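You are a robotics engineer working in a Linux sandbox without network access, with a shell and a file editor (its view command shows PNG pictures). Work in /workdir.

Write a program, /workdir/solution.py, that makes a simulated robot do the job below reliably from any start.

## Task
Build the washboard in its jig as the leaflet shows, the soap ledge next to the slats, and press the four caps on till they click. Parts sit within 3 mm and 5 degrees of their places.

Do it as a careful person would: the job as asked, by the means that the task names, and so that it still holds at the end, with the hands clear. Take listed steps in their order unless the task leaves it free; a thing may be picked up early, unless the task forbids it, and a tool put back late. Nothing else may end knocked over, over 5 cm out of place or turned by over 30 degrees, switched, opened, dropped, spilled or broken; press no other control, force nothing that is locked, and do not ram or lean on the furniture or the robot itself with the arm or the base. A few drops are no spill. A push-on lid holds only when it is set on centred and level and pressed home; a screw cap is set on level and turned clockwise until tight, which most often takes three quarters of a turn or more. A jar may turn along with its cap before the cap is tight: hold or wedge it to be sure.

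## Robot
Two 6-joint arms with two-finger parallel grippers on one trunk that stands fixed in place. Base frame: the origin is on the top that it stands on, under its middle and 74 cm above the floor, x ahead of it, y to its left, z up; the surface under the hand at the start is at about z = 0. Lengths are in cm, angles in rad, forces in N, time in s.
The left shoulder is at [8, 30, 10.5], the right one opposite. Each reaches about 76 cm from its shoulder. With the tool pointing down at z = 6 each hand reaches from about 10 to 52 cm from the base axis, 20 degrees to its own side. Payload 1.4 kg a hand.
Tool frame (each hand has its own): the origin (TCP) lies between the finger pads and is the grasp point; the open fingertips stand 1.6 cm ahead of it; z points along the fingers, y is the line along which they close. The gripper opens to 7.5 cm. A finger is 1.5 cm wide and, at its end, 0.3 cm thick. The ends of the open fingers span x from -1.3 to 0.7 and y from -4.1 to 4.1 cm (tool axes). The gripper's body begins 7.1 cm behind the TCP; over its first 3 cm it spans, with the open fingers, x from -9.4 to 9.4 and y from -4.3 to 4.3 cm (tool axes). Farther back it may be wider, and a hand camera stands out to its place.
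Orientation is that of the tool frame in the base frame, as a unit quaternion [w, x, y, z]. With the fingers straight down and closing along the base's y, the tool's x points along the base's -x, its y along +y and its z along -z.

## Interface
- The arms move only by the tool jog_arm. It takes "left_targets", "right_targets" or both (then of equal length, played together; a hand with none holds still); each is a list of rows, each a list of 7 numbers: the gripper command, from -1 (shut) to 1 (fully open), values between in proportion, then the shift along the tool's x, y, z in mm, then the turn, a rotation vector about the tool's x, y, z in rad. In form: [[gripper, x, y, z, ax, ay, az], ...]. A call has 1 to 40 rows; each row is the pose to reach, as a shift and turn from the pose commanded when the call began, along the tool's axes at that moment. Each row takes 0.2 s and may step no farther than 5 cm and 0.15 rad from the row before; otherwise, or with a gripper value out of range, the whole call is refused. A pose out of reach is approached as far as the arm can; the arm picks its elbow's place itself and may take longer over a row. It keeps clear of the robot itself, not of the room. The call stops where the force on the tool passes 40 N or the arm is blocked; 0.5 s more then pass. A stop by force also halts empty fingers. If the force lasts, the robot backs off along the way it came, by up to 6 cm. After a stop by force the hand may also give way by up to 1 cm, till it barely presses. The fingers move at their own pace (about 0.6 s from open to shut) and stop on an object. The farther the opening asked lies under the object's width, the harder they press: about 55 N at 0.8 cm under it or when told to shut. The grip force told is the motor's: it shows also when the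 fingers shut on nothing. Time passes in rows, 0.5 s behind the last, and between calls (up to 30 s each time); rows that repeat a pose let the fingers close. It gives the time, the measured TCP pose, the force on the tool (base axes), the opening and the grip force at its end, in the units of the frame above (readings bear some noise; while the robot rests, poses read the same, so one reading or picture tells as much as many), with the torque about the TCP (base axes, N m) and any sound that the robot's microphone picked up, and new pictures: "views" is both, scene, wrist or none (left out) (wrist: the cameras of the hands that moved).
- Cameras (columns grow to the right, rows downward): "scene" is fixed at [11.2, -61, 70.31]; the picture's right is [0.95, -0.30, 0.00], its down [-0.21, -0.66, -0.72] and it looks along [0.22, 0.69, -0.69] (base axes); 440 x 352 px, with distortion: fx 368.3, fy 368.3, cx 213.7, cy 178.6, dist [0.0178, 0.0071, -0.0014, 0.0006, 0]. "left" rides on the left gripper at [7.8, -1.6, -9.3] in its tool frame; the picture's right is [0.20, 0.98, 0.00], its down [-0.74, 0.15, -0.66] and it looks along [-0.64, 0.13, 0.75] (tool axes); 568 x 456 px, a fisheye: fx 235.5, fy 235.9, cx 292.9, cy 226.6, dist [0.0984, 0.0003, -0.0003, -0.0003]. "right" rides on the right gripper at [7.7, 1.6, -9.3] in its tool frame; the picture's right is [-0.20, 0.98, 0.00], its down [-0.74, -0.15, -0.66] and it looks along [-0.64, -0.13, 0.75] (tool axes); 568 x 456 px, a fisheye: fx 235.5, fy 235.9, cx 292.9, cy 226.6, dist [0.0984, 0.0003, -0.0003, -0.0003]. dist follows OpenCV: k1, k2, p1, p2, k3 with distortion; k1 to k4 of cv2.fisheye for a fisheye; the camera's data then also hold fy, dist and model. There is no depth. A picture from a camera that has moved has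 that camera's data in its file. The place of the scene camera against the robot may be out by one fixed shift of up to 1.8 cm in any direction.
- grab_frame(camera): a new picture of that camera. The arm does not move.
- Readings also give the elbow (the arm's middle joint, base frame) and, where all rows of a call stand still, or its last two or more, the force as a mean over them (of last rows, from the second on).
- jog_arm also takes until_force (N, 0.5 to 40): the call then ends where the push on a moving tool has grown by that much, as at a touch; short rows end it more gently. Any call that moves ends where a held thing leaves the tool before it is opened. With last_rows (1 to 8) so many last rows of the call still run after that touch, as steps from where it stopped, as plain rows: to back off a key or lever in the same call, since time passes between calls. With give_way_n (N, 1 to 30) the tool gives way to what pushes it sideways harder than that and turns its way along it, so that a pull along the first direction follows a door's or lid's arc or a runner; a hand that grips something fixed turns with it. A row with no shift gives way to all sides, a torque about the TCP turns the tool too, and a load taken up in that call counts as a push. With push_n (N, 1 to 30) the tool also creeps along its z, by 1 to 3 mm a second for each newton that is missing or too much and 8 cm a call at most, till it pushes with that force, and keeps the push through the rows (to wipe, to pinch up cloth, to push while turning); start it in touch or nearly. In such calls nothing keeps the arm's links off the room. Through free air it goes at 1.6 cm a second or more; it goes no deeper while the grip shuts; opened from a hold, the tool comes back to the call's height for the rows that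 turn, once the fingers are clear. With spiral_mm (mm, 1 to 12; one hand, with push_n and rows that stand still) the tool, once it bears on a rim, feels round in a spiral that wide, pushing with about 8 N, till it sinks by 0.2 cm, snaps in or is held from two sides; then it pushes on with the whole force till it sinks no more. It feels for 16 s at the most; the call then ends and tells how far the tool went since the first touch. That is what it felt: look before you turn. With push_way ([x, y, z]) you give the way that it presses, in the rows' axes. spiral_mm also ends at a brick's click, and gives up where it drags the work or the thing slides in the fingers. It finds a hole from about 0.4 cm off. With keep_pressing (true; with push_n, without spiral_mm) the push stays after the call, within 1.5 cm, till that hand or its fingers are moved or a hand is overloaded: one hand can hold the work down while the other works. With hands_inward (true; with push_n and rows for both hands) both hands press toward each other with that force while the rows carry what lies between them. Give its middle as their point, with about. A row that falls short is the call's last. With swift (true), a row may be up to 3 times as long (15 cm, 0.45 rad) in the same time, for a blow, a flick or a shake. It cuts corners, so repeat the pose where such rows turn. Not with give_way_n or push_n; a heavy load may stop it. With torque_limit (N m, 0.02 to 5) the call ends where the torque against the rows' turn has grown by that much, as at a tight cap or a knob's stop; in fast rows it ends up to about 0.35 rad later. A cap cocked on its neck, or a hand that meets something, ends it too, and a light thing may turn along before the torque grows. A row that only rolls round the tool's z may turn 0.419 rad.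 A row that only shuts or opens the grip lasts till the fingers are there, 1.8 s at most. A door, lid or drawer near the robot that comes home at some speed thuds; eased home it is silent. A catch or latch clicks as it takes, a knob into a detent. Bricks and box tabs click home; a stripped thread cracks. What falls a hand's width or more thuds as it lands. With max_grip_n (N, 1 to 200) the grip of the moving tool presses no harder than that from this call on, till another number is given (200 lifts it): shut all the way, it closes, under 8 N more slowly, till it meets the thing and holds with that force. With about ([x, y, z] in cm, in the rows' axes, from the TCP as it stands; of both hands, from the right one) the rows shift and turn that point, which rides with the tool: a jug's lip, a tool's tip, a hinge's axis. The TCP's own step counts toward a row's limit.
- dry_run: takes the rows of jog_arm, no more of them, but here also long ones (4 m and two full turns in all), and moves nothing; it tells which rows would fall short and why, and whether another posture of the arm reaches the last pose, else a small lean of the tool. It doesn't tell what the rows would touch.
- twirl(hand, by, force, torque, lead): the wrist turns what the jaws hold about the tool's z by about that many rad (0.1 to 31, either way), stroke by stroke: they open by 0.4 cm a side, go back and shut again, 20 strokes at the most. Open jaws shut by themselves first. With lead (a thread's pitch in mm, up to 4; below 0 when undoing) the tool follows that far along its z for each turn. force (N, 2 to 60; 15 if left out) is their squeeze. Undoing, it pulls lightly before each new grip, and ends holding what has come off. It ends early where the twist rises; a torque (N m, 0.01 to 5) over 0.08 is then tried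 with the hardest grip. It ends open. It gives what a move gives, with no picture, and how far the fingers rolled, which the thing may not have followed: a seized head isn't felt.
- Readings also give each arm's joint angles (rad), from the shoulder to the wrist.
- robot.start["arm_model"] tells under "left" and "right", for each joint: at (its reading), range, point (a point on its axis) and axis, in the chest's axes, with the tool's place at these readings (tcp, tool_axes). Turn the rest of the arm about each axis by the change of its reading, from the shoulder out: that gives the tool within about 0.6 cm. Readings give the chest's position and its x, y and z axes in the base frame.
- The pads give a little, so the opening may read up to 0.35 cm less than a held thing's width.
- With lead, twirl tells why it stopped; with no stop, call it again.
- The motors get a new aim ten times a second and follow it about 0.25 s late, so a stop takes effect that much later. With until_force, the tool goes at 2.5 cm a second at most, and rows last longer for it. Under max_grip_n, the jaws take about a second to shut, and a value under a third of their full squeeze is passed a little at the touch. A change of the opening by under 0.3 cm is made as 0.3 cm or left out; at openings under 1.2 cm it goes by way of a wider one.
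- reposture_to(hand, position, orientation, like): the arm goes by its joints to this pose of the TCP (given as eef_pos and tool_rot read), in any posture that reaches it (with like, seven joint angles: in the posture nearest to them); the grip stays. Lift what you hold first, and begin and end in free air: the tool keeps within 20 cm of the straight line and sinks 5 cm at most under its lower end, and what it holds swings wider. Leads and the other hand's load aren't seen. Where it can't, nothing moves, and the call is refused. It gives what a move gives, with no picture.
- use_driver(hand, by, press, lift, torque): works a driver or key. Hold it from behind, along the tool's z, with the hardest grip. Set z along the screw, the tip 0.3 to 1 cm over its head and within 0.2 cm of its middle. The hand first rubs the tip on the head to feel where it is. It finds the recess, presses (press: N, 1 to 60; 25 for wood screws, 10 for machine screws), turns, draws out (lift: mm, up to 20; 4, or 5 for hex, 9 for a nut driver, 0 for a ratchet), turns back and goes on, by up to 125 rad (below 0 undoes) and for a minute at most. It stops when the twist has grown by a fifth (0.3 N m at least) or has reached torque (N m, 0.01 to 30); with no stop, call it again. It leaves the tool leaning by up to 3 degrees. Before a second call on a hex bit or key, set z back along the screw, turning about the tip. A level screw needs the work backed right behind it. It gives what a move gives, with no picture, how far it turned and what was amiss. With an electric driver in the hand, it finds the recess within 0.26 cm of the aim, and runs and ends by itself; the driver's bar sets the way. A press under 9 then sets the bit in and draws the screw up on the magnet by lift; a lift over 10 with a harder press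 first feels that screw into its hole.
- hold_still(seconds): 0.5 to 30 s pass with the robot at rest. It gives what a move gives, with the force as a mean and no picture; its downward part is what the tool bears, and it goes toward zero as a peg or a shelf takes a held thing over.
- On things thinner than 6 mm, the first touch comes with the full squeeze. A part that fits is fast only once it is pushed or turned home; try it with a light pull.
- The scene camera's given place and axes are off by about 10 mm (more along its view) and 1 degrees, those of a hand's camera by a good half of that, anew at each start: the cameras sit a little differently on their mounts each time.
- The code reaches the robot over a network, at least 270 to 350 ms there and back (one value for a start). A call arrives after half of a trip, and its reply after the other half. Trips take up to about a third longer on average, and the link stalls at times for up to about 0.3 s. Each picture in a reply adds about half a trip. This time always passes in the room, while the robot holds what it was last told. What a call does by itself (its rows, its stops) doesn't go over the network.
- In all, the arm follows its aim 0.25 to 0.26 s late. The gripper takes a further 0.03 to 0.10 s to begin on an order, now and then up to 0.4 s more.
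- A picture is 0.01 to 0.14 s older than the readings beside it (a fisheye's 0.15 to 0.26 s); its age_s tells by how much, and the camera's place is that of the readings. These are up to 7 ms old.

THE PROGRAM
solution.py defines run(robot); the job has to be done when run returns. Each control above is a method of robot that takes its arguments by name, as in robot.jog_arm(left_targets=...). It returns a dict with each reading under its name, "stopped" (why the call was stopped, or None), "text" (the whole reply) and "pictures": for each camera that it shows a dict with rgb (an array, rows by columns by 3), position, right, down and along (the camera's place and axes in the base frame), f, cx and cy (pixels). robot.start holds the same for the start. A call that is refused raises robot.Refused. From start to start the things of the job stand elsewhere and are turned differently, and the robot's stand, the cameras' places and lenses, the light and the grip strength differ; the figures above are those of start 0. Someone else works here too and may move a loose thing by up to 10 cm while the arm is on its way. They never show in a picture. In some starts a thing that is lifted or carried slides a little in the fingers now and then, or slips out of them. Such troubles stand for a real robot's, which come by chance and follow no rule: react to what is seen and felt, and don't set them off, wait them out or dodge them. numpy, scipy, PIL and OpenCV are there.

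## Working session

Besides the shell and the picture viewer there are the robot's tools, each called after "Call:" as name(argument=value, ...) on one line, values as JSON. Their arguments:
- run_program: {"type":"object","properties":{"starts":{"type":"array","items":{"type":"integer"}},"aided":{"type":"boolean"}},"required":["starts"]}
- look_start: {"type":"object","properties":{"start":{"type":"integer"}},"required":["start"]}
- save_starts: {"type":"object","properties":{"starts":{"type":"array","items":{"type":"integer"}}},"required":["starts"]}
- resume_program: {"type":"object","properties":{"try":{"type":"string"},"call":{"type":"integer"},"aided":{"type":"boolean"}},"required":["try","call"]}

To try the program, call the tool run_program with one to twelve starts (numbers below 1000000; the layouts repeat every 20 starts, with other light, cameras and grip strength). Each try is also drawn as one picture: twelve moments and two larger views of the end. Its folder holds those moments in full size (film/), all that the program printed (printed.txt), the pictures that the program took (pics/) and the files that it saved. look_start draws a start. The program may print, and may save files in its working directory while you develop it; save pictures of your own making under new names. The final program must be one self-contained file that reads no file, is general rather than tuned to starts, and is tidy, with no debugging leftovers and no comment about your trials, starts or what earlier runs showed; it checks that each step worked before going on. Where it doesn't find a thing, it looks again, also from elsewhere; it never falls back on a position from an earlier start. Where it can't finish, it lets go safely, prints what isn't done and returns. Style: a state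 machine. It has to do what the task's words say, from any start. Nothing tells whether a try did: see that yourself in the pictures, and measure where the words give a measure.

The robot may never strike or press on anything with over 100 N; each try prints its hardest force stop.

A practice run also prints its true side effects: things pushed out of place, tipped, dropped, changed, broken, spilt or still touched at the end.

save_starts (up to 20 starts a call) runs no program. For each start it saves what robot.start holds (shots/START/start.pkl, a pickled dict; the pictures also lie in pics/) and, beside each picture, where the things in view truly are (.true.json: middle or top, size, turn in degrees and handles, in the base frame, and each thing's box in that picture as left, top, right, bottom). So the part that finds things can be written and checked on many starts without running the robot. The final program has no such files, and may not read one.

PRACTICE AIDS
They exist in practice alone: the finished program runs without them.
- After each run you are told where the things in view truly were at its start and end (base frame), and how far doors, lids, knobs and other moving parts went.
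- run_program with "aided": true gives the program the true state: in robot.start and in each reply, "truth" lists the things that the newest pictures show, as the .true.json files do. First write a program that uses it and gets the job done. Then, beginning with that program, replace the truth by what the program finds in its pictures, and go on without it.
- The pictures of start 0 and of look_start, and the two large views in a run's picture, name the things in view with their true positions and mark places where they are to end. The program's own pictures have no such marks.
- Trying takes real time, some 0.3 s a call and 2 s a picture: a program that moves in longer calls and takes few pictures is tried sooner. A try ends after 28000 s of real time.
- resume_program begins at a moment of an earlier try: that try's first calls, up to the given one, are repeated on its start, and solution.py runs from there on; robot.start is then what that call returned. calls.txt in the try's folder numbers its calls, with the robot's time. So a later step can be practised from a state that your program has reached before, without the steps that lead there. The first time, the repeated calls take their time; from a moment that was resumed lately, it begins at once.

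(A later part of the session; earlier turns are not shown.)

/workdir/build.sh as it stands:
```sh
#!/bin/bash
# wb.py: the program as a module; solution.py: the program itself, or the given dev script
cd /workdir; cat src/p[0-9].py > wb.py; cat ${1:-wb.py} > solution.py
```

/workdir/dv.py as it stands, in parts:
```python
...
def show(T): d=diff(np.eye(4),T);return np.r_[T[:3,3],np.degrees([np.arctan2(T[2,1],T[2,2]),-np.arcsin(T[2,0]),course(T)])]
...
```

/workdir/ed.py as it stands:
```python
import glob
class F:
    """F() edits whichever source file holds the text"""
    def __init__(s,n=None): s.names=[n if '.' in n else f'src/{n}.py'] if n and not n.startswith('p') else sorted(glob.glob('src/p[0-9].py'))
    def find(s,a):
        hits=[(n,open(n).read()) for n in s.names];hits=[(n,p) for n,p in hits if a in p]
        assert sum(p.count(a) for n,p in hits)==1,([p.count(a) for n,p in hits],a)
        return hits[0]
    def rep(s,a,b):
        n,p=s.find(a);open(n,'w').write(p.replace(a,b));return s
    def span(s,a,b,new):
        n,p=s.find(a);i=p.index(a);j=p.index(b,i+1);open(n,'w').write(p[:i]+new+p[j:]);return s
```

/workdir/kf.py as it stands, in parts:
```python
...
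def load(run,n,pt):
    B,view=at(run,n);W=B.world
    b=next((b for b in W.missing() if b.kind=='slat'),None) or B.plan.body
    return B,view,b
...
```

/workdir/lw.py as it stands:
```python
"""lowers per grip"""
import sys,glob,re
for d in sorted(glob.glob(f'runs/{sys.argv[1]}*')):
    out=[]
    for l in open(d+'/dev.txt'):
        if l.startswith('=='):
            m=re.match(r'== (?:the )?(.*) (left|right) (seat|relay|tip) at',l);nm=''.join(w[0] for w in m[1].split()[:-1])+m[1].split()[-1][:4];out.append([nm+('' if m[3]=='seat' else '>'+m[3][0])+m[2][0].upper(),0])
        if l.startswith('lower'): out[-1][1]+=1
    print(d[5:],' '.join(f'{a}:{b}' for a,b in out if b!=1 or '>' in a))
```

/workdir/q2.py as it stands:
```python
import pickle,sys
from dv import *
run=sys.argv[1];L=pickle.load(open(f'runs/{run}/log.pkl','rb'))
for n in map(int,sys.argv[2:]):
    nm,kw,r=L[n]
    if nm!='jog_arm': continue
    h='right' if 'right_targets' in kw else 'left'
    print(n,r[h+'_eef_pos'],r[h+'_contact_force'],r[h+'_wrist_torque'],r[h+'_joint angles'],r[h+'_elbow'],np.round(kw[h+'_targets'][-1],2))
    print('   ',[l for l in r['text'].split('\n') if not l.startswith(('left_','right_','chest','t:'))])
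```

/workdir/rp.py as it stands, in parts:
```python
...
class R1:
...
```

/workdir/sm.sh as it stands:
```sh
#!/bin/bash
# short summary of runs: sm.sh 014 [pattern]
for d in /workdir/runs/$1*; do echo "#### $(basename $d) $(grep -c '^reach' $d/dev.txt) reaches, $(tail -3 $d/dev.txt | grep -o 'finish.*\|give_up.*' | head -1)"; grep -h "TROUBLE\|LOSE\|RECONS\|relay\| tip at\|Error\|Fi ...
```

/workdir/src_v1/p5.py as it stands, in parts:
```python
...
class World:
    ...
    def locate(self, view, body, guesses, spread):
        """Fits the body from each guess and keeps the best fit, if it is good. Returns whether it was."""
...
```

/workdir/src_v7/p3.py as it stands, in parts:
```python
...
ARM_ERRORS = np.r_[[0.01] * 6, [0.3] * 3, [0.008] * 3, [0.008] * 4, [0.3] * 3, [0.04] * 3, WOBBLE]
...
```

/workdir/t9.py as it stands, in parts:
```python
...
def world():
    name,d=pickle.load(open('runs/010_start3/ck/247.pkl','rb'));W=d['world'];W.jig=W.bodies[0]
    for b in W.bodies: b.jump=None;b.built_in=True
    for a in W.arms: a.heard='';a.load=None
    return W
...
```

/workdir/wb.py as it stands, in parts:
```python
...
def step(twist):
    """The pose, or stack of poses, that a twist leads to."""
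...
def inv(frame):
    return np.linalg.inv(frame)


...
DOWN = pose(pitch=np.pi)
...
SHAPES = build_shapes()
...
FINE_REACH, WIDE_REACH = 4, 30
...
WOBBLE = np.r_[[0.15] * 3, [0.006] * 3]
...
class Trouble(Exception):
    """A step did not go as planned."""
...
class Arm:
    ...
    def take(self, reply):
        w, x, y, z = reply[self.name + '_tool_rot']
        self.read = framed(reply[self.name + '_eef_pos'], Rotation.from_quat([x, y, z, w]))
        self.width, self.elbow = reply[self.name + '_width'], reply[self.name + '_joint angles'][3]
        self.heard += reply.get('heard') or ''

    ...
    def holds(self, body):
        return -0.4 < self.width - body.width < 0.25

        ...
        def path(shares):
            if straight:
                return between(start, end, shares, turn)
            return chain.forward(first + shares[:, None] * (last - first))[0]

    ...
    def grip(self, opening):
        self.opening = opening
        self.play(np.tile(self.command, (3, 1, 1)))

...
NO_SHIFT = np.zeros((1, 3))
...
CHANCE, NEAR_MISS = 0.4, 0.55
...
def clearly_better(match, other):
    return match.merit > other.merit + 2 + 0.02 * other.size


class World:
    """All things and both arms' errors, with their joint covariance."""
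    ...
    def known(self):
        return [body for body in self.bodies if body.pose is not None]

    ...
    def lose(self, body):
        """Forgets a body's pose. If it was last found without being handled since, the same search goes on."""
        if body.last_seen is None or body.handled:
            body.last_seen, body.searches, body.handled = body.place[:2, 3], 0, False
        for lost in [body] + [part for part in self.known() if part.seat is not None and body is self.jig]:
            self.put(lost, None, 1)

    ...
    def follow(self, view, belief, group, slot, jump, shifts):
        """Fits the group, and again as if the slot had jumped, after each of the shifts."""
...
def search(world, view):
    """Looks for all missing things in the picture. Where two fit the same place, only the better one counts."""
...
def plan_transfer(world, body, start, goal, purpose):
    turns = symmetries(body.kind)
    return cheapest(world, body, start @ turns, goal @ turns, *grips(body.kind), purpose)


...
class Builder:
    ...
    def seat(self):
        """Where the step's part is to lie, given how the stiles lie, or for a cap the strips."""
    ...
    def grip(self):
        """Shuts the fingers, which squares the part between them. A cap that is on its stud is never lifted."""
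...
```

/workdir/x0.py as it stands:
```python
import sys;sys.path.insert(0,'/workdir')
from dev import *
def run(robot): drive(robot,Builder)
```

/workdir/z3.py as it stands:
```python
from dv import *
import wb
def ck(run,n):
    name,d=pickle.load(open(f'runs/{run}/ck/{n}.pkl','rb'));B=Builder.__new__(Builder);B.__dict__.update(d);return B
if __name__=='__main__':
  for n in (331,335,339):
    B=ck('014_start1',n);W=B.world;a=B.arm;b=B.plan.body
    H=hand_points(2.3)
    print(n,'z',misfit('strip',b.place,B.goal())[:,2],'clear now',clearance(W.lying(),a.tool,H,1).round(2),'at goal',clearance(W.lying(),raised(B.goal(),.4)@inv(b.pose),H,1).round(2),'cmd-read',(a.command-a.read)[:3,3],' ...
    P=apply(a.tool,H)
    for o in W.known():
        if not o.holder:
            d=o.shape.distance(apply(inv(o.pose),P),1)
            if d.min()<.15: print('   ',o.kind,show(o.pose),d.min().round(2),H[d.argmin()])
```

```bash
cd /workdir && sed -n 1,88p src/p3.py | grep -n "def error_basis" -A 22; cat > q17.py <<'EOF'
from rp import *
E=[]
for d in sorted(glob.glob('runs/04[56]_*')):
    run=d[5:];c=max(int(os.path.basename(f)[:-4]) for f in glob.glob(d+'/ck/*.pkl'));B=ck(run,c)
    for a in B.world.arms:
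        E.append(a.errors[:-6])
        if '75' in run: print(run,a.name,(a.errors/ARM_ERRORS)[:-6].round(1))
E=np.array(E);print((np.sqrt((E**2).mean(0))/ARM_ERRORS[:-6]).round(1));print((np.abs(E).max(0)/ARM_ERRORS[:-6]).round(1));print((E.mean(0)/ARM_ERRORS[:-6]).round(1))
EOF
python q17.py; python q2.py 046_start75 2 4 14 15 17 31 36 | cut -c1-200 | grep -v allow;  W=120 ./lg.sh 046_start75 36 50
```

```text
82:    def error_basis(self, frame):
83-        """How each of the arm's errors twists the tool: joint zeros, mounting, sag, the hand's seat, wobble."""
84-        _, (jacobian,), (points,) = self.forward(self.solve(frame)[0])
85-        tip, axes = frame[:3, 3], frame[:3, :3] @ jacobian[3:]
86-        loads = ((points[2] + 2 * points[3] + tip) / 4, (2 * points[3] + tip) / 3, (points[3] + tip) / 2, tip)
87-        sag = [jacobian[:, j] * np.cross(axes[:, j], load - points[j])[2] / 20 for j, load in enumerate(loads, 1)]
88-        return np.c_[jacobian, adjoint(inv(frame) @ pose(*self.points[0])), np.array(sag).T, np.eye(6), np.eye(6)]
046_start75 left [ 1.9  0.  -0.2 -3.   5.6 -0.3 -2.7  0.8  0.1  0.1 -0.8 -1.6  0.   1.3  1.6  0.  -1.3 -1.2  0.7  0.3 -0.5  1.8]
046_start75 right [-1.3 -0.   0.7  5.4  1.   0.4  4.   1.9 -0.7  0.2 -1.2 -1.1 -0.6 -0.6 -0.9 -0.9 -0.5  0.7 -0.8  0.1 -0.   1.3]
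[0.7 0.4 0.4 2.4 2.4 0.3 1.4 0.7 0.7 0.3 1.7 0.6 0.6 0.5 0.7 0.5 0.4 0.6 0.7 0.1 0.1 1. ]
[1.9 0.8 0.9 6.5 6.  0.7 4.  1.9 1.2 0.9 2.9 1.6 0.9 1.3 1.6 1.  1.3 1.2 1.1 0.3 0.5 2.1]
[-0.   0.1  0.2 -0.1 -0.1  0.   0.4  0.1 -0.6 -0.1 -1.6 -0.3 -0.6 -0.2 -0.6 -0.4 -0.3 -0.1 -0.6  0.1 -0.1 -0.2]
2 [27.46, 9.49, 17.04] [2.2, -0.2, 0.6] [0.02, -0.02, 0.01] [0.386, 0.021, 0.0, 1.758, 1.368, 1.14, 1.559] [8.39, 28.99, 36.91] [   1.    123.91 -202.75  -59.28    0.27    0.36   -1.15]
4 [37.09, 32.06, 17.68] [-0.5, -0.8, 0.3] [0.02, 0.02, 0.04] [-0.456, 0.161, 0.0, 1.618, 1.48, 1.068, 1.506] [11.6, 32.7, 36.61] [   1.   -221.08   -3.68 -107.99    0.29    0.11   -0.74]
14 [25.84, 29.35, 13.58] [0.3, 0.8, 0.4] [-0.07, -0.03, 0.06] [0.506, -0.126, 0.0, 2.019, 1.398, 1.941, -0.841] [4.79, 30.59, 36.7] [  1.     3.5  -73.29   6.88  -0.41   0.13   1.45]
15 [26.07, 26.4, 13.57] [0.9, -0.9, 0.7] [-0.03, 0.0, 0.04] [0.745, -0.155, 0.0, 2.094, 1.379, 2.042, -1.058] [4.49, 31.41, 36.6] [  1.   -26.95  -2.53 -12.63  -0.14   0.07   0.44]
17 [28.73, 26.08, 17.21] [-1.3, -0.3, -1.2] [-0.06, 0.03, 0.02] [0.703, -0.309, 0.0, 2.059, 1.353, 2.061, -1.553] [1.4, 33.91, 35.7] [  1.    22.04  29.98 -29.95  -0.18  -0.03   0.35]
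31 [31.18, 32.44, 13.84] [0.9, 0.2, 0.7] [-0.03, -0.02, -0.01] [0.351, 0.059, 0.0, 1.881, 1.381, 2.042, -1.058] [9.29, 28.8, 36.9] [ 1.   -3.85  2.51 -2.22 -0.02  0.02  0.06]
36 [38.59, -18.3, 13.23] [-2.5, -4.4, -1.8] [0.02, 0.01, 0.03] [0.656, 0.309, 0.0, 1.566, 1.328, 1.983, -1.356] [14.0, -23.89, 35.7] [  1.   -43.84 -28.45 -11.33   0.17   0.1   -0.43]
find 37 r
 found name board [49.5 -20.2 3.4 11.3 10.8 -86.] n318 s.64
== the right stile left seat at [37. 31.5 1.6 -1.1 -.2 10.7] cost .9 grip [-6.3 -0. 1.9 0. -8. -0.] t 135.1
exami 41 l stile n399 s.69 off [1.18 -1.17 3.81 .87 .54 .87] j191 s.70
reach 43 l stile n391 s.71 off [.35 .01 2.03 -.05 .1 -.21] j203 s.65
reach 45 l stile n394 s.69 off [.06 -.08 -.11 .03 .01 -.12] j181 s.66
carry 48 l stile n322 s.67 off [-2.85 35.48 .89 -.37 .72 11.95] G [-.07 -.03 .09 -.02 .06 -.25] j195 s.64
carry 50 l stile n315 s.67 off [-2.6 31.25 5.25 -.35 .87 10.8] G [-.07 -.03 .09 -.02 .06 -.25] j334 s.68
```

```bash
cd /workdir && cp -r src src_v8 && cat > /tmp/e.py <<'EOF'
import sys; sys.path.insert(0,'/workdir')
from ed import F
F().rep('''ARM_ERRORS = np.r_[[0.01] * 6, [0.3] * 3, [0.008] * 3, [0.008] * 4, [0.3] * 3, [0.04] * 3, WOBBLE]''',
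'''JOINT_ERRORS = np.array([0.01, 0.01, 0.01, 0.03, 0.03, 0.01])
FOOT_ERRORS = np.array([0.45, 0.3, 0.3, 0.008, 0.014, 0.008])
ARM_ERRORS = np.r_[JOINT_ERRORS, FOOT_ERRORS, [0.008] * 4, [0.3] * 3, [0.04] * 3, WOBBLE]''')
F().rep('''    def fit(self, view, belief, group):''','''    def fit(self, view, belief, group, nudge=0):''')
F().rep('''        fitted, reach, moved = belief, WIDE_REACH, 0''','''        fitted, reach, moved = (belief[0] + nudge, belief[1]), WIDE_REACH, 0''')
F().rep('''    def look(self, arm):''','''    def locate(self, view, belief, still):
        """Fits the bodies that lie still. A poor match is begun again along the ways the hand is least known."""
        slot, root = view.arm.error_slot, belief[1]
        best = self.follow(view, belief, still, slot[-6:], np.diag(4 * WOBBLE), NO_SHIFT)[0]
        if best.match.support < NEAR_MISS:
            ways = np.linalg.svd(np.repeat([1, 20], 3)[:, None] * view.basis @ root[slot])[2][:2]
            for nudge in 2 * np.r_[ways, -ways] @ root.T:
                fit = self.fit(view, belief, still, nudge)
                best = fit if fit.sound and clearly_better(fit.match, best.match) else best
        for body, match in zip(still, best.matches):
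            body.match = match
        return best.belief if best.sound else belief

    def look(self, arm):''')
F().rep('''        if still:
            fit, _ = self.follow(view, belief, still, wobble, np.diag(4 * WOBBLE), NO_SHIFT)
            belief = fit.belief if fit.sound else belief
''','''        if still:
            belief = self.locate(view, belief, still)
''')
F().rep('''[(0.18, 0.65), (0.18, 1.1)], 8), 'wood', 0) for x in (-11, -6, -1, 4)]''','''[(0.22, 0.65), (0.22, 1.45)], 8), 'wood', 0) for x in (-11, -6, -1, 4)]''')
F().rep('''        if not arm.holds(body):
            self.world.lose(body)
            raise Trouble('the fingers missed the part')
''','''        if not arm.holds(body):
            self.world.lose(body)
            raise Trouble('the fingers missed the part, or caught something else too')
''')
EOF
python /tmp/e.py; ./build.sh x0.py; cat > q18.py <<'EOF'
from rp import *
import wb
run=sys.argv[1];L=pickle.load(open(f'runs/{run}/log.pkl','rb'))
class RR:
    start=L[0][2]
W=World(RR)
for n,(name,kw,r) in enumerate(L[:int(sys.argv[2])+1]):
    if name=='jog_arm':
        for a in W.arms: a.take(r)
    elif name=='grab_frame':
        arm=W.arms[kw['camera']=='right'];arm.robot=R1(r);t=time.time();before={id(b) for b in W.known()}
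        v=W.look(arm);t1=time.time()-t;kept={id(b) for b in W.known()}
        ms=[b.match for b in W.known()];s=sum(m.size*m.support for m in ms)/(1e-9+sum(m.size for m in ms))
        search(W,v)
        print(n,arm.name[0],'s%.2f %.1fs'%(s,t1),'lost',len(before-kept),[(b.kind,*show(b.pose)[[0,1,2,5]].round(1).tolist()) for b in W.known() if id(b) not in kept])
EOF
python q18.py 046_start75 37; grep -h "tip at" runs/0[234]*/dev.txt | grep -v cap | wc -l; cat > /tmp/w.py <<'EOF'
import pickle,glob,re
for f in sorted(glob.glob('/workdir/runs/0[234]*/dev.txt')):
    t=open(f).read()
    if not re.search(r'== (?!.*cap).* tip at',t): continue
    try: L=pickle.load(open(f.replace('dev.txt','log.pkl'),'rb'))
    except Exception: continue
    off=int(re.search(r'^[a-z_]+ (\d+)',t,re.M).group(1));on=False
    for l in t.split('\n'):
        if l.startswith('=='): on=' tip at' in l and 'cap' not in l;h=l
        m=re.match(r'grip (\d+)',l)
        if m and on: r=L[int(m.group(1))+1-off][2];print(f.split('/')[-2],h[:40],r['left_width'],r['right_width'])
EOF
python /tmp/w.py
```

```text
3 l s0.00 0.4s lost 0 [('jig', 39.9, 4.1, 0.0, 3.9)]
5 l s0.78 0.4s lost 0 [('stile board', 38.1, 29.6, 0.0, 12.5), ('strip', 38.7, 27.1, 1.6, 12.4), ('stile', 37.5, 32.2, 1.7, 12.5), ('stile', 34.6, 21.2, 1.7, 14.0)]
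9 r s0.74 0.5s lost 0 []
11 r s0.75 0.4s lost 0 [('slat board', 39.0, -22.7, 0.0, -0.4), ('name board', 50.5, -19.9, 1.6, -90.5), ('slat', 39.7, -19.8, 1.5, -90.5), ('slat', 35.3, -19.7, 1.5, -90.6), ('slat', 44.2, -19.8, 1.5, -90.5), ('slat', 30.7, -19.7, 1.4, -90.6), ('cap', 34.1, -31.9, 1.5, -0.2), ('cap', 28.0, -32.5, 1.5, -0.3)]
16 l s0.76 1.0s lost 0 [('strip', 36.0, 36.9, 1.5, 11.2)]
18 l s0.79 0.9s lost 0 [('cap', 39.3, -31.5, 1.6, -49.5)]
20 l s0.79 1.0s lost 0 []
22 l s0.78 1.0s lost 0 [('cap', 43.0, -32.4, 1.6, 97.9)]
27 r s0.76 1.2s lost 0 [('slat', 26.5, -19.7, 1.6, -90.3)]
32 l s0.74 0.9s lost 0 []
37 r s0.75 1.1s lost 0 []
12
025_start16 == slat 3 right tip at [ 32.3 -10.7   4. 7.5 0.71
026_start16 == slat 3 right tip at [ 31.7 -10.8   3. 7.5 0.71
027_start16 == slat 3 left tip at [  32.4  -10.8     0.71 7.5
032_start29 == slat 5 left tip at [  15.6   -1.1     0.73 7.49
038_start59 == the left stile left tip at [37.  12.1 0.65 7.51
```

```bash
cd /workdir && cat > /tmp/e.py <<'EOF'
import sys; sys.path.insert(0,'/workdir')
from ed import F
F().rep('''    def holds(self, body):
        return -0.4 < self.width - body.width < 0.25
''','''    def holds(self, body, spare=0.25):
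        return -0.4 < self.width - body.width < spare
''')
F().rep('''        if not arm.holds(body):
            self.world.lose(body)
            raise Trouble('the fingers missed''','''        if not arm.holds(body, spare=0.1):
            self.world.lose(body)
            raise Trouble('the fingers missed''')
EOF
python /tmp/e.py; ./build.sh x0.py; awk 'length>120' wb.py; python - <<'EOF'
import sys;sys.argv=['x']
from rp import *
B=ck('046_start81',368);W=B.world
for b in W.bodies: b.shape=SHAPES[b.kind]
goal=B.seat()
print(B.step.name)
for b in W.known():
    if b.kind=='cap' and not b.tumbled:
        p=plan_transfer(W,b,b.pose,goal,'seat');print(show(b.pose).round(1),p and (round(p.cost,1),show(p.grip@inv(DOWN)).round(1)))
EOF
```

```text
the far left cap
[ 30.6 -42.3   1.5  -0.    0.1  44. ] (np.float64(1.9), array([ -0.7,   0. ,   1.3,  -0. , -30. ,  -0. ]))
[ 34.7 -41.7   1.5  -0.2   0.1   1.9] (np.float64(2.3), array([ -0.7,   0. ,   1.3,  -0. , -30. ,   0. ]))
[ 25.6 -42.    1.5   0.    0.   -0.2] (np.float64(2.0), array([ -0.5,  -0.5,   1.3,   0. , -30. ,  45. ]))
```

Call:
run_program(starts=[81,75,82,85,87,88,89,90,91,92])

```text
start 81: the program ran to its end; ended at 1554 s after 544 calls; force stops 0; side effects: none; picture: runs/047_start81/film.png
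truly, at the start (base frame, cm): notched stile middle [36.2, 20.9, 3.3], turned -93.0 degrees; cover strip middle [36.5, 26.0, 2.1], turned -93.0 degrees; notched stile middle [35.6, 10.5, 3.3], turned -93.0 degrees; cover strip middle [35.9, 15.7, 2.1], turned -93.0 degrees; ribbed slat middle [25.5, -28.9, 2.4], turned -93.0 degrees; ribbed slat middle [29.9, -29.1, 2.4], turned -93.0 degrees; ribbed slat middle [34.3, -29.4, 2.4], turned -93.0 degrees; ribbed slat middle [38.7, -29.6, 2.4], turned -93.0 degrees; ribbed slat middle [43.1, -29.8, 2.4], turned -93.0 degrees; name board middle [49.4, -30.2, 2.4], turned -93.0 degrees; stud cap middle [26.5, -41.8, 1.6], turned 87.0 degrees; stud cap middle [31.5, -42.0, 1.6], turned 87.0 degrees; stud cap middle [35.5, -41.2, 1.6], turned -38.0 degrees; stud cap middle [44.3, -49.6, 0.9], turned 143.0 degrees; stile board middle [36.1, 18.3, 0.8], turned -93.0 degrees; teal t-shirt middle [32.2, -69.9, 3.5], its own corners (two of the hem, then the upper outer ends) [[34.7, -75.9, 0.1], [29.9, -70.8, 0.1], [33.3, -59.3, 0.1], [36.1, -67.5, 0.1]], the middle of its top edge [34.3, -68.3, 7.7], 17% lying open
truly, at the end (base frame, cm): notched stile middle [38.5, 0.3, 3.5], turned -90.0 degrees; cover strip middle [39.8, 0.2, 3.9], turned -90.0 degrees; notched stile middle [38.6, -14.3, 3.5], turned -90.0 degrees; cover strip middle [39.8, -14.2, 3.9], turned -90.0 degrees; ribbed slat middle [30.9, -7.0, 3.4], turned -90.0 degrees; ribbed slat middle [33.9, -7.0, 3.4], turned -90.0 degrees; ribbed slat middle [42.9, -6.9, 3.4], turned -90.0 degrees; ribbed slat middle [39.9, -6.9, 3.4], turned -90.0 degrees; ribbed slat middle [36.9, -7.0, 3.4], turned -90.0 degrees; name board middle [47.3, -7.0, 3.4], turned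 -90.0 degrees; stud cap middle [51.4, -14.3, 5.1], turned 89.0 degrees; stud cap middle [51.3, 0.3, 5.1], turned 87.0 degrees; stud cap middle [28.1, 0.3, 5.1], turned -38.0 degrees; stud cap middle [28.2, -14.3, 5.1], turned 47.0 degrees; slat board middle [38.0, -32.6, 0.8], turned -93.0 degrees; stile board middle [36.1, 18.3, 0.8], turned -93.0 degrees

start 75: the program ran to its end; ended at 1467 s after 512 calls; force stops 0; side effects: none; picture: runs/047_start75/film.png
truly, at the start (base frame, cm): notched stile middle [36.3, 31.3, 3.3], turned -78.0 degrees; cover strip middle [35.2, 36.4, 2.1], turned -78.0 degrees; notched stile middle [33.2, 20.4, 3.3], turned -77.0 degrees; cover strip middle [37.3, 26.2, 2.1], turned -78.0 degrees; ribbed slat middle [26.2, -20.0, 2.4], turned -90.0 degrees; ribbed slat middle [30.6, -20.0, 2.4], turned -90.0 degrees; ribbed slat middle [35.0, -20.0, 2.4], turned -90.0 degrees; ribbed slat middle [39.4, -20.0, 2.4], turned -90.0 degrees; ribbed slat middle [43.8, -20.0, 2.4], turned -90.0 degrees; name board middle [50.1, -20.0, 2.4], turned -90.0 degrees; stud cap middle [27.8, -32.8, 1.6], turned 90.0 degrees; stud cap middle [33.9, -32.2, 1.6], turned 58.0 degrees; stud cap middle [39.2, -31.8, 1.6], turned -32.0 degrees; stud cap middle [42.8, -32.8, 1.6], turned 90.0 degrees; stile board middle [36.8, 28.7, 0.8], turned -78.0 degrees; slat board middle [38.8, -23.0, 0.8], turned -90.0 degrees
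truly, at the end (base frame, cm): notched stile middle [38.6, -4.3, 3.5], turned -90.0 degrees; cover strip middle [39.8, 10.2, 3.9], turned -90.0 degrees; notched stile middle [38.5, 10.3, 3.5], turned -90.0 degrees; cover strip middle [39.7, -4.3, 3.9], turned -90.0 degrees; ribbed slat middle [30.8, 3.0, 3.4], turned -90.0 degrees; ribbed slat middle [33.8, 3.0, 3.4], turned -90.0 degrees; ribbed slat middle [42.9, 3.0, 3.4], turned -90.0 degrees; ribbed slat middle [39.8, 3.0, 3.4], turned -90.0 degrees; ribbed slat middle [36.8, 3.0, 3.4], turned -90.0 degrees; name board middle [47.3, 3.0, 3.4], turned -90.0 degrees; stud cap middle [51.3, 10.3, 5.1], turned 90.0 degrees; stud cap middle [28.2, -4.3, 5.1], turned 57.0 degrees; stud cap middle [51.4, -4.3, 5.1], turned -34.0 degrees; stud cap middle [28.1, 10.3, 5.1], turned 89.0 degrees; stile board middle [36.8, 28.7, 0.8], turned -78.0 degrees; slat board middle [38.8, -23.0, 0.8], turned -90.0 degrees

start 82: the program ran to its end; ended at 1486 s after 521 calls; force stops 0; side effects: none; picture: runs/047_start82/film.png
truly, at the start (base frame, cm): notched stile middle [27.5, 23.7, 3.3], turned 86.0 degrees; cover strip middle [36.9, 28.7, 2.1], turned -90.0 degrees; notched stile middle [36.9, 13.1, 3.3], turned -90.0 degrees; cover strip middle [36.9, 18.3, 2.1], turned -90.0 degrees; ribbed slat middle [26.2, -30.0, 2.4], turned -90.0 degrees; ribbed slat middle [30.6, -30.0, 2.4], turned -90.0 degrees; ribbed slat middle [35.0, -30.0, 2.4], turned -90.0 degrees; ribbed slat middle [39.4, -30.0, 2.4], turned -90.0 degrees; ribbed slat middle [43.8, -30.0, 2.4], turned -90.0 degrees; name board middle [50.1, -30.0, 2.4], turned -90.0 degrees; stud cap middle [27.8, -42.8, 1.6],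 turned 90.0 degrees; stud cap middle [32.8, -42.8, 1.6], turned 90.0 degrees; stud cap middle [37.8, -42.8, 1.6], turned 90.0 degrees; stud cap middle [42.8, -42.8, 1.6], turned 90.0 degrees; slat board middle [38.8, -33.0, 0.8], turned -90.0 degrees; stile board middle [36.9, 20.9, 0.8], turned -90.0 degrees
truly, at the end (base frame, cm): notched stile middle [38.5, 0.3, 3.5], turned -90.0 degrees; cover strip middle [39.7, 0.4, 3.9], turned -90.0 degrees; notched stile middle [38.5, -14.3, 3.5], turned -90.0 degrees; cover strip middle [39.8, -14.2, 3.9], turned -90.0 degrees; ribbed slat middle [30.9, -7.0, 3.4], turned -90.0 degrees; ribbed slat middle [36.9, -6.9, 3.4], turned -90.0 degrees; ribbed slat middle [42.9, -7.0, 3.4], turned -90.0 degrees; ribbed slat middle [39.9, -7.0, 3.4], turned -90.0 degrees; ribbed slat middle [33.9, -6.9, 3.4], turned -90.0 degrees; name board middle [47.3, -7.0, 3.4], turned -90.0 degrees; stud cap middle [28.1, -14.3, 5.1], turned 87.0 degrees; stud cap middle [51.3, -14.3, 5.1], turned 89.0 degrees; stud cap middle [28.1, 0.3, 5.1], turned 90.0 degrees; stud cap middle [51.3, 0.3, 5.1], turned 87.0 degrees; slat board middle [38.8, -33.0, 0.8], turned -90.0 degrees; stile board middle [36.9, 20.9, 0.8], turned -90.0 degrees

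start 85: the program ran to its end; ended at 1281 s after 457 calls; force stops 0; side effects: none; picture: runs/047_start85/film.png
truly, at the start (base frame, cm): notched stile middle [36.3, 21.2, 3.3], turned -79.0 degrees; cover strip middle [35.3, 26.3, 2.1], turned -79.0 degrees; notched stile middle [38.2, 11.0, 3.3], turned -79.0 degrees; cover strip middle [37.2, 16.1, 2.1], turned -79.0 degrees; ribbed slat middle [25.8, -29.1, 2.4], turned -92.0 degrees; ribbed slat middle [30.2, -29.3, 2.4], turned -92.0 degrees; ribbed slat middle [34.6, -29.4, 2.4], turned -92.0 degrees; ribbed slat middle [39.0, -29.5, 2.4], turned -92.0 degrees; ribbed slat middle [43.4, -29.6, 2.4], turned -92.0 degrees; name board middle [49.7, -29.8, 2.4], turned -92.0 degrees; stud cap middle [27.1, -42.0, 1.6], turned 88.0 degrees; stud cap middle [32.8, -40.7, 1.6], turned 51.0 degrees; stud cap middle [37.1, -42.2, 1.6], turned 88.0 degrees; stud cap middle [46.8, -42.6, 1.6], turned -101.0 degrees; slat board middle [38.3, -32.5, 0.8], turned -92.0 degrees; stile board middle [36.7, 18.7, 0.8], turned -79.0 degrees
truly, at the end (base frame, cm): notched stile middle [38.5, 0.3, 3.5], turned -90.0 degrees; cover strip middle [39.7, 0.3, 3.9], turned -90.0 degrees; notched stile middle [38.5, -14.3, 3.5], turned -90.0 degrees; cover strip middle [39.7, -14.3, 3.9], turned -90.0 degrees; ribbed slat middle [30.8, -7.0, 3.4], turned -90.0 degrees; ribbed slat middle [36.8, -7.1, 3.4], turned -90.0 degrees; ribbed slat middle [42.8, -7.0, 3.4], turned -90.0 degrees; ribbed slat middle [39.8, -7.0, 3.4], turned -90.0 degrees; ribbed slat middle [33.8, -7.1, 3.4], turned -90.0 degrees; name board middle [47.2, -7.0, 3.4], turned -90.0 degrees; stud cap middle [28.1, -14.3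, 5.1], turned 90.0 degrees; stud cap middle [51.3, -14.3, 5.1], turned 93.0 degrees; stud cap middle [51.3, 0.3, 5.1], turned -102.0 degrees; slat board middle [38.3, -32.5, 0.8], turned -92.0 degrees; stile board middle [36.7, 18.7, 0.8], turned -79.0 degrees; washboard jig middle [38.5, -7.0, 1.3], turned -90.0 degrees
truly, parts that move: pink mailer left front ear turns from 90 (shut) to 0 (open) degrees: -0 at the start, -0 to -0 on the way, -0 at the end; pink mailer front wall turns from 90 (shut) to 0 (open) degrees: 0 at the start, 0 to 0 on the way, 0 at the end; pink mailer right front ear turns from 90 (shut) to 0 (open) degrees: -0 at the start, -0 to -0 on the way, -0 at the end

start 87: the program ran to its end; ended at 1376 s after 495 calls; force stops 0; side effects: none; picture: runs/047_start87/film.png
truly, at the start (base frame, cm): notched stile middle [35.7, 21.7, 3.3], turned -91.0 degrees; cover strip middle [35.8, 26.9, 2.1], turned -91.0 degrees; notched stile middle [35.5, 11.3, 3.3], turned -91.0 degrees; cover strip middle [35.6, 16.5, 2.1], turned -91.0 degrees; ribbed slat middle [25.5, -30.8, 2.4], turned -87.0 degrees; ribbed slat middle [29.9, -30.6, 2.4], turned -87.0 degrees; ribbed slat middle [34.3, -30.4, 2.4], turned -87.0 degrees; ribbed slat middle [38.7, -30.2, 2.4], turned -87.0 degrees; ribbed slat middle [43.1, -30.0, 2.4], turned -87.0 degrees; name board middle [49.4, -29.7, 2.4], turned -87.0 degrees; stud cap middle [27.7, -43.5, 1.6], turned 93.0 degrees; stud cap middle [32.7, -43.3, 1.6], turned 93.0 degrees; stud cap middle [37.7, -43.1, 1.6], turned 93.0 degrees; stud cap middle [42.5, -40.9, 1.6], turned -98.0 degrees; slat board middle [38.2, -33.2, 0.8], turned -87.0 degrees; stile board middle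 [35.7, 19.1, 0.8], turned -91.0 degrees
truly, at the end (base frame, cm): notched stile middle [38.6, 0.4, 3.5], turned -90.0 degrees; cover strip middle [39.8, 0.4, 3.9], turned -90.0 degrees; notched stile middle [38.5, -14.3, 3.5], turned -90.0 degrees; cover strip middle [39.8, -14.3, 3.9], turned -90.0 degrees; ribbed slat middle [30.9, -6.9, 3.4], turned -90.0 degrees; ribbed slat middle [36.9, -6.9, 3.4], turned -90.0 degrees; ribbed slat middle [42.8, -6.9, 3.4], turned -90.0 degrees; ribbed slat middle [39.8, -6.9, 3.4], turned -90.0 degrees; ribbed slat middle [33.9, -6.9, 3.4], turned -90.0 degrees; name board middle [47.3, -6.9, 3.4], turned -90.0 degrees; stud cap middle [28.1, -14.3, 5.1], turned 92.0 degrees; stud cap middle [28.2, 0.4, 5.1], turned 92.0 degrees; stud cap middle [51.4, 0.4, 5.1], turned 92.0 degrees; slat board middle [38.2, -33.2, 0.8], turned -87.0 degrees; stile board middle [35.7, 19.1, 0.8], turned -91.0 degrees; washboard jig middle [38.5, -7.0, 1.3], turned -90.0 degrees

start 88: the program ran to its end; ended at 1365 s after 486 calls; force stops 0; side effects: none; picture: runs/047_start88/film.png
truly, at the start (base frame, cm): notched stile middle [37.8, 26.9, 3.3], turned -86.0 degrees; cover strip middle [37.5, 32.1, 2.1], turned -86.0 degrees; notched stile middle [38.5, 16.5, 3.3], turned -86.0 degrees; cover strip middle [38.2, 21.7, 2.1], turned -86.0 degrees; ribbed slat middle [25.6, -25.7, 2.4], turned -90.0 degrees; ribbed slat middle [30.0, -25.7, 2.4], turned -90.0 degrees; ribbed slat middle [34.4, -25.6, 2.4], turned -90.0 degrees; ribbed slat middle [38.8, -25.6, 2.4], turned -90.0 degrees; ribbed slat middle [43.2, -25.6, 2.4], turned -90.0 degrees; name board middle [49.5, -25.6, 2.4], turned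 -90.0 degrees; stud cap middle [27.2, -38.5, 1.6], turned 90.0 degrees; stud cap middle [32.2, -38.4, 1.6], turned 90.0 degrees; stud cap middle [37.2, -38.4, 1.6], turned 90.0 degrees; stud cap middle [42.2, -38.4, 1.6], turned 90.0 degrees; slat board middle [38.2, -28.6, 0.8], turned -90.0 degrees; stile board middle [38.0, 24.3, 0.8], turned -86.0 degrees
truly, at the end (base frame, cm): notched stile middle [38.6, -9.3, 3.5], turned -90.0 degrees; cover strip middle [39.8, 5.3, 3.9], turned -90.0 degrees; notched stile middle [38.6, 5.3, 3.5], turned -90.0 degrees; cover strip middle [39.8, -9.4, 3.9], turned -90.0 degrees; ribbed slat middle [30.9, -2.0, 3.4], turned -90.0 degrees; ribbed slat middle [33.9, -2.0, 3.4], turned -90.0 degrees; ribbed slat middle [39.9, -2.0, 3.4], turned -90.0 degrees; ribbed slat middle [42.9, -2.0, 3.4], turned -90.0 degrees; ribbed slat middle [36.9, -2.0, 3.4], turned -90.0 degrees; name board middle [47.3, -2.0, 3.4], turned -90.0 degrees; stud cap middle [51.4, 5.3, 5.1], turned 87.0 degrees; stud cap middle [28.2, -9.3, 5.1], turned 89.0 degrees; stud cap middle [51.4, -9.3, 5.1], turned 93.0 degrees; stud cap middle [28.2, 5.3, 5.1], turned 90.0 degrees; slat board middle [38.2, -28.6, 0.8], turned -90.0 degrees; stile board middle [38.0, 24.3, 0.8], turned -86.0 degrees

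start 89: the program ran to its end; ended at 1321 s after 464 calls; force stops 0; side effects: none; picture: runs/047_start89/film.png
truly, at the start (base frame, cm): notched stile middle [30.6, 29.9, 3.3], turned -88.0 degrees; cover strip middle [30.5, 35.1, 2.1], turned -88.0 degrees; notched stile middle [30.9, 19.5, 3.3], turned -88.0 degrees; cover strip middle [30.8, 24.7, 2.1], turned -88.0 degrees; ribbed slat middle [21.2, -20.0, 2.4], turned -90.0 degrees; ribbed slat middle [25.6, -20.0, 2.4], turned -90.0 degrees; ribbed slat middle [30.0, -20.0, 2.4], turned -90.0 degrees; ribbed slat middle [34.4, -20.0, 2.4], turned -90.0 degrees; ribbed slat middle [38.8, -20.0, 2.4], turned -90.0 degrees; name board middle [45.1, -20.0, 2.4], turned -90.0 degrees; stud cap middle [23.7, -31.6, 1.6], turned -14.0 degrees; stud cap middle [27.8, -32.8, 1.6], turned 90.0 degrees; stud cap middle [32.8, -32.8, 1.6], turned 90.0 degrees; stud cap middle [37.8, -34.8, 1.6], turned 147.0 degrees; stile board middle [30.7, 27.3, 0.8], turned -88.0 degrees; slat board middle [33.8, -23.0, 0.8], turned -90.0 degrees
truly, at the end (base frame, cm): notched stile middle [33.5, 10.3, 3.5], turned -90.0 degrees; cover strip middle [34.7, 10.3, 3.9], turned -90.0 degrees; notched stile middle [33.6, -4.3, 3.5], turned -90.0 degrees; cover strip middle [34.8, -4.3, 3.9], turned -90.0 degrees; ribbed slat middle [25.9, 3.1, 3.4], turned -90.0 degrees; ribbed slat middle [28.9, 3.1, 3.4], turned -90.0 degrees; ribbed slat middle [31.8, 3.1, 3.4], turned -90.0 degrees; ribbed slat middle [37.9, 3.1, 3.4], turned -90.0 degrees; ribbed slat middle [34.9, 3.1, 3.4], turned -90.0 degrees; name board middle [42.3, 3.0, 3.4], turned -90.0 degrees; stud cap middle [46.3, 10.3, 5.1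], turned -14.0 degrees; stud cap middle [23.2, -4.3, 5.1], turned 89.0 degrees; stud cap middle [46.4, -4.3, 5.1], turned 90.0 degrees; stud cap middle [23.1, 10.3, 5.1], turned 148.0 degrees; stile board middle [30.7, 27.3, 0.8], turned -88.0 degrees; slat board middle [33.8, -23.0, 0.8], turned -90.0 degrees

start 90: the program ran to its end; ended at 1361 s after 487 calls; force stops 0; side effects: none; picture: runs/047_start90/film.png
truly, at the start (base frame, cm): notched stile middle [38.8, 25.1, 3.3], turned -90.0 degrees; cover strip middle [38.8, 30.3, 2.1], turned -90.0 degrees; notched stile middle [25.6, 13.3, 2.9], turned 91.0 degrees; cover strip middle [38.8, 19.9, 2.1], turned -90.0 degrees; ribbed slat middle [26.2, -25.0, 2.4], turned -90.0 degrees; ribbed slat middle [30.6, -25.0, 2.4], turned -90.0 degrees; ribbed slat middle [35.0, -25.0, 2.4], turned -90.0 degrees; ribbed slat middle [39.4, -25.0, 2.4], turned -90.0 degrees; ribbed slat middle [43.8, -25.0, 2.4], turned -90.0 degrees; name board middle [50.1, -25.0, 2.4], turned -90.0 degrees; stud cap middle [27.8, -37.8, 1.6], turned 90.0 degrees; stud cap middle [34.2, -37.3, 1.6], turned 19.0 degrees; stud cap middle [37.8, -37.8, 1.6], turned 90.0 degrees; stud cap middle [42.8, -37.8, 1.6], turned 90.0 degrees; slat board middle [38.8, -28.0, 0.8], turned -90.0 degrees; stile board middle [38.8, 22.5, 0.8], turned -90.0 degrees
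truly, at the end (base frame, cm): notched stile middle [38.5, -9.3, 3.5], turned -90.0 degrees; cover strip middle [39.8, 5.2, 3.9], turned -90.0 degrees; notched stile middle [38.5, 5.3, 3.5], turned -90.0 degrees; cover strip middle [39.8, -9.4, 3.9], turned -90.0 degrees; ribbed slat middle [30.9, -2.0, 3.4], turned -90.0 degrees; ribbed slat middle [36.9, -2.1, 3.4], turned -90.0 degrees; ribbed slat middle [42.8, -2.0, 3.4], turned -90.0 degrees; ribbed slat middle [39.8, -2.0, 3.4], turned -90.0 degrees; ribbed slat middle [33.8, -2.0, 3.4], turned -90.0 degrees; name board middle [47.3, -2.0, 3.4], turned -90.0 degrees; stud cap middle [28.1, -9.3, 5.1], turned 88.0 degrees; stud cap middle [51.3, -9.3, 5.1], turned 23.0 degrees; stud cap middle [28.1, 5.3, 5.1], turned 89.0 degrees; stud cap middle [51.3, 5.3, 5.1], turned 90.0 degrees; slat board middle [38.8, -28.0, 0.8], turned -90.0 degrees; stile board middle [38.8, 22.5, 0.8], turned -90.0 degrees

start 91: the program ran to its end; ended at 1331 s after 462 calls; force stops 0; side effects: none; picture: runs/047_start91/film.png
truly, at the start (base frame, cm): notched stile middle [37.7, 34.3, 3.3], turned -89.0 degrees; cover strip middle [37.6, 39.5, 2.1], turned -89.0 degrees; notched stile middle [38.0, 23.9, 3.3], turned -89.0 degrees; cover strip middle [37.9, 29.1, 2.1], turned -89.0 degrees; ribbed slat middle [25.6, -14.5, 2.4], turned -92.0 degrees; ribbed slat middle [30.0, -14.6, 2.4], turned -92.0 degrees; ribbed slat middle [34.4, -14.8, 2.4], turned -92.0 degrees; ribbed slat middle [38.8, -14.9, 2.4], turned -92.0 degrees; ribbed slat middle [43.2, -15.0, 2.4], turned -92.0 degrees; name board middle [49.5, -15.2, 2.4], turned -92.0 degrees; stud cap middle [26.9, -27.4, 1.6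], turned 88.0 degrees; stud cap middle [31.9, -27.5, 1.6], turned 88.0 degrees; stud cap middle [36.9, -27.6, 1.6], turned 88.0 degrees; stud cap middle [46.1, -26.3, 1.6], turned -102.0 degrees; stile board middle [37.8, 31.7, 0.8], turned -89.0 degrees; slat board middle [38.1, -17.9, 0.8], turned -92.0 degrees
truly, at the end (base frame, cm): notched stile middle [38.6, 15.4, 3.5], turned -90.0 degrees; cover strip middle [39.7, 0.6, 3.9], turned -90.0 degrees; notched stile middle [38.5, 0.7, 3.5], turned -90.0 degrees; cover strip middle [39.8, 15.3, 3.9], turned -90.0 degrees; ribbed slat middle [42.9, 8.1, 3.4], turned -90.0 degrees; ribbed slat middle [39.8, 8.1, 3.4], turned -90.0 degrees; ribbed slat middle [36.9, 8.1, 3.4], turned -90.0 degrees; ribbed slat middle [33.8, 8.0, 3.4], turned -90.0 degrees; ribbed slat middle [30.8, 8.0, 3.4], turned -90.0 degrees; name board middle [47.3, 8.0, 3.4], turned -90.0 degrees; stud cap middle [51.4, 15.4, 5.1], turned 89.0 degrees; stud cap middle [28.1, 0.7, 5.1], turned 89.0 degrees; stud cap middle [51.3, 0.7, 5.1], turned 86.0 degrees; stud cap middle [28.2, 15.4, 5.1], turned -101.0 degrees; stile board middle [37.8, 31.7, 0.8], turned -89.0 degrees; teal t-shirt middle [32.2, -54.9, 3.5], its own corners (two of the hem, then the upper outer ends) [[34.7, -60.9, 0.1], [29.9, -55.8, 0.1], [33.3, -44.3, 0.1], [36.1, -52.5, 0.1]], the middle of its top edge [34.3, -53.3, 7.7], 17% lying open

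start 92: the program ran to its end; ended at 1351 s after 470 calls; force stops 0; side effects: none; picture: runs/047_start92/film.png
truly, at the start (base frame, cm): notched stile middle [29.2, 31.3, 3.3], turned -87.0 degrees; cover strip middle [37.0, 36.2, 2.1], turned -86.0 degrees; notched stile middle [38.0, 20.7, 3.3], turned -86.0 degrees; cover strip middle [37.7, 25.8, 2.1], turned -86.0 degrees; ribbed slat middle [26.2, -20.0, 2.4], turned -90.0 degrees; ribbed slat middle [30.6, -20.0, 2.4], turned -90.0 degrees; ribbed slat middle [35.0, -20.0, 2.4], turned -90.0 degrees; ribbed slat middle [39.4, -20.0, 2.4], turned -90.0 degrees; ribbed slat middle [43.8, -20.0, 2.4], turned -90.0 degrees; name board middle [50.1, -20.0, 2.4], turned -90.0 degrees; stud cap middle [27.8, -32.8, 1.6], turned 90.0 degrees; stud cap middle [32.8, -32.8, 1.6], turned 90.0 degrees; stud cap middle [37.8, -32.8, 1.6], turned 90.0 degrees; stud cap middle [42.8, -32.8, 1.6], turned 90.0 degrees; stile board middle [37.5, 28.4, 0.8], turned -86.0 degrees; slat board middle [38.8, -23.0, 0.8], turned -90.0 degrees
truly, at the end (base frame, cm): notched stile middle [38.6, 10.3, 3.5], turned -90.0 degrees; cover strip middle [39.8, 10.2, 3.9], turned -90.0 degrees; notched stile middle [38.5, -4.3, 3.5], turned -90.0 degrees; cover strip middle [39.8, -4.3, 3.9], turned -90.0 degrees; ribbed slat middle [30.9, 3.0, 3.4], turned -90.0 degrees; ribbed slat middle [36.9, 3.0, 3.4], turned -90.0 degrees; ribbed slat middle [42.9, 3.0, 3.4], turned -90.0 degrees; ribbed slat middle [39.8, 3.0, 3.4], turned -90.0 degrees; ribbed slat middle [33.8, 3.0, 3.4], turned -90.0 degrees; name board middle [47.3, 3.0, 3.4], turned -90.0 degrees; stud cap middle [51.4, 10.3, 5.1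], turned 92.0 degrees; stud cap middle [28.1, -4.3, 5.1], turned 91.0 degrees; stud cap middle [28.2, 10.3, 5.1], turned 88.0 degrees; stud cap middle [51.3, -4.3, 5.1], turned 92.0 degrees; stile board middle [37.5, 28.4, 0.8], turned -86.0 degrees; slat board middle [38.8, -23.0, 0.8], turned -90.0 degrees
```

```bash
cd /workdir; W=130 ./sm.sh 047 30 | grep -v "RECONSIDER\|washboard is built"; python lw.py 047 | tail -12; grep -c snap runs/047*/dev.txt | tr '\n' ' '; grep -c "WEAK" runs/047*/dev.txt | tr '\n' ' '
```

```text
#### 047_start75 15 reaches, finish 511 cpu 252
1 == the far left cap right relay at [ 28.3 -32.4 1.5 0. 0. -0.4] cost 0.9 grip [ 0.1 0. 1.2 0. -0. -0. ] t 1039.7
#### 047_start81 18 reaches, finish 543 cpu 298
1 LOSE slat [39. -7.2 2.6 -0. 0.1 89.5] n87 s0.25
1 LOSE slat [ 39.3 -7. 3.9 -123.3 -1.9 -91. ] n163 s0.61
1 TROUBLE slat 2, choose: no part can be gripped as it seems to lie
1 == the right strip left relay at [35.3 15.6 1.5 0.3 -0.1 -4.3] cost 0.5 grip [-4.1 0. 1.9 -0. -8. 0. ] t 796.5
1 == the near right cap right tip at [ 43.3 -49.8 0.8 -0.3 89.8 55.5] cost 1.3 grip [ -1.1 -0. 0.6 0. -64.8 0. ] t 131
1 LOSE cap [ 43.3 -49.8 0.8 -1.6 89.8 54.4] n40 s0.22
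1 TROUBLE the near right cap, reach: the part is not where it was
1 == the near right cap right tip at [ 33.9 -52.8 1. 1.7 90. -14.4] cost 0.8 grip [ -1.3 0. -0.1 180. -80. 180. ] t 134
1 LOSE cap [ 35.8 -26. 1.7 -124.4 89.5 -154.8] n57 s0.58
1 == the near right cap right tip at [ 35.6 -25.9 1.7 2.6 89.8 -27.9] cost 1.7 grip [ -1.2 0. 0.5 0. -69.8 -0. ] t 140
1 LOSE cap [ 35.8 -26. 1.8 -0.3 30.1 -30.3] n36 s0.37
#### 047_start82 16 reaches, finish 520 cpu 282
1 == the left stile left relay at [ 28.8 23.3 1.7 -0.2 -0. 174.9] cost 1.8 grip [ 2.9 0. 1.9 0. -8. 180. ] t 177.0
1 LOSE slat [ 40.7 -7.7 2.6 -0. -0. -90.9] n86 s0.23
1 == the right strip left relay at [38.1 17.8 1.6 0.2 0.1 -0.5] cost 0.6 grip [-4.1 -0. 1.9 0. -8. 0. ] t 912.6
#### 047_start85 15 reaches, finish 456 cpu 221
1 TROUBLE the right strip, carry: stopped in row 6 (right hand): the held thing left the tool
1 LOSE strip [35.7 16.2 3.1 0.3 -0.1 10.9] n218 s0.64
#### 047_start87 16 reaches, finish 494 cpu 250
1 == the right strip left relay at [36. 16. 1.5 0.5 -0.1 -2. ] cost 0.5 grip [-4.1 0. 1.9 0. -8. 0. ] t 702.3
1 TROUBLE the left strip, align: the part does not get over its seat
#### 047_start88 16 reaches, finish 485 cpu 246
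1 TROUBLE the right stile, carry: stopped in row 5 (left hand): the held thing left the tool
1 LOSE stile [38.3 15.2 5.6 0.3 0.4 2.3] n394 s0.65
1 == the far left cap right relay at [ 25.8 -39.5 1.5 0. 0. 1. ] cost 0.9 grip [ 0.1 -0. 1.2 -0. -0. -15. ] t 942
#### 047_start89 15 reaches, finish 463 cpu 225
1 LOSE strip [30.5 35. 1.5 -0. -0.1 1.8] n39 s0.23
1 == the far left cap right relay at [ 23.9 -31.7 1.4 -0.2 0.2 0.4] cost 1.2 grip [ 0.1 0.1 1.2 -0. -0. 30. ] t 909.8
#### 047_start90 15 reaches, finish 486 cpu 259
1 == the left stile right relay at [ 25.3 13.3 1.2 -0.2 5.3 -179.1] cost 1.2 grip [ 5.9 0. 1.9 -0. -8. 180. ] t
#### 047_start91 15 reaches, finish 461 cpu 230
1 == the far left cap right relay at [ 26.9 -27.6 1.5 -0.1 -0. -0.2] cost 0.9 grip [0.1 0. 1.2 0. 0. 0. ] t 933.8
#### 047_start92 15 reaches, finish 469 cpu 236
1 == the far left cap right relay at [ 29. -32.2 1.5 0. 0. -0.2] cost 0.9 grip [ 0.1 -0. 1.2 0. -0. -30. ] t 960
047_start75 nboarR:2 s1R:2 flcap>rR:1 flcapL:2
047_start81 s2R:0 rstri>rL:1 flcapR:2 nrcap>tR:0 nrcap>tR:1 nrcap>tR:1
047_start82 lstil>rL:1 nboarR:2 rstri>rL:1
047_start85 rstriR:0
047_start87 rstri>rL:1 frcapR:2
047_start88 rstilL:0 flcap>rR:1 flcapL:2 frcapR:2
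047_start89 flcap>rR:1 frcapR:2
047_start90 lstil>rR:1
047_start91 flcap>rR:1
047_start92 flcap>rR:1
runs/047_start75/dev.txt:4 runs/047_start81/dev.txt:4 runs/047_start82/dev.txt:4 runs/047_start85/dev.txt:4 runs/047_start87/dev.txt:4 runs/047_start88/dev.txt:4 runs/047_start89/dev.txt:4 runs/047_start90/dev.txt:4 runs/047_start91/dev.txt:4 runs/047_start92/dev.txt:4 runs/047_start75/dev.txt:0 runs/047_start81/dev.txt:2 runs/047_start82/dev.txt:1 runs/047_start85/dev.txt:0 runs/047_start87/dev.txt:0 runs/047_start88/dev.txt:0 runs/047_start89/dev.txt:0 runs/047_start90/dev.txt:0 runs/047_start91/dev.txt:0 runs/047_start92/dev.txt:1 
```

```bash
cd /workdir && awk '/^[a-z_]+ [0-9]+/{n=$2} /LOSE slat|found slat |TROUBLE/{print n, $0}' runs/047_start8[127]/dev.txt | sed 's/  */ /g' | cut -c1-110 | awk '$1>60'
```

```text
267 LOSE slat [39. -7.2 2.6 -0. 0.1 89.5] n87 s0.25
270 found slat [ 39.3 -7. 3.9 -123.3 -1.9 -91. ] n199 s0.69
272 LOSE slat [ 39.3 -7. 3.9 -123.3 -1.9 -91. ] n163 s0.61
272 TROUBLE slat 2, choose: no part can be gripped as it seems to lie
276 found slat [ 38.8 -7.1 2.5 -15.8 1.4 -90.8] n201 s0.70
465 TROUBLE the near right cap, reach: the part is not where it was
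543 TROUBLE The washboard is built.
320 LOSE slat [ 40.7 -7.7 2.6 -0. -0. -90.9] n86 s0.23
323 found slat [ 40.8 -7.7 2.5 8.3 0.2 -91.1] n94 s0.67
520 TROUBLE The washboard is built.
336 TROUBLE the left strip, align: the part does not get over its seat
494 TROUBLE The washboard is built.
```

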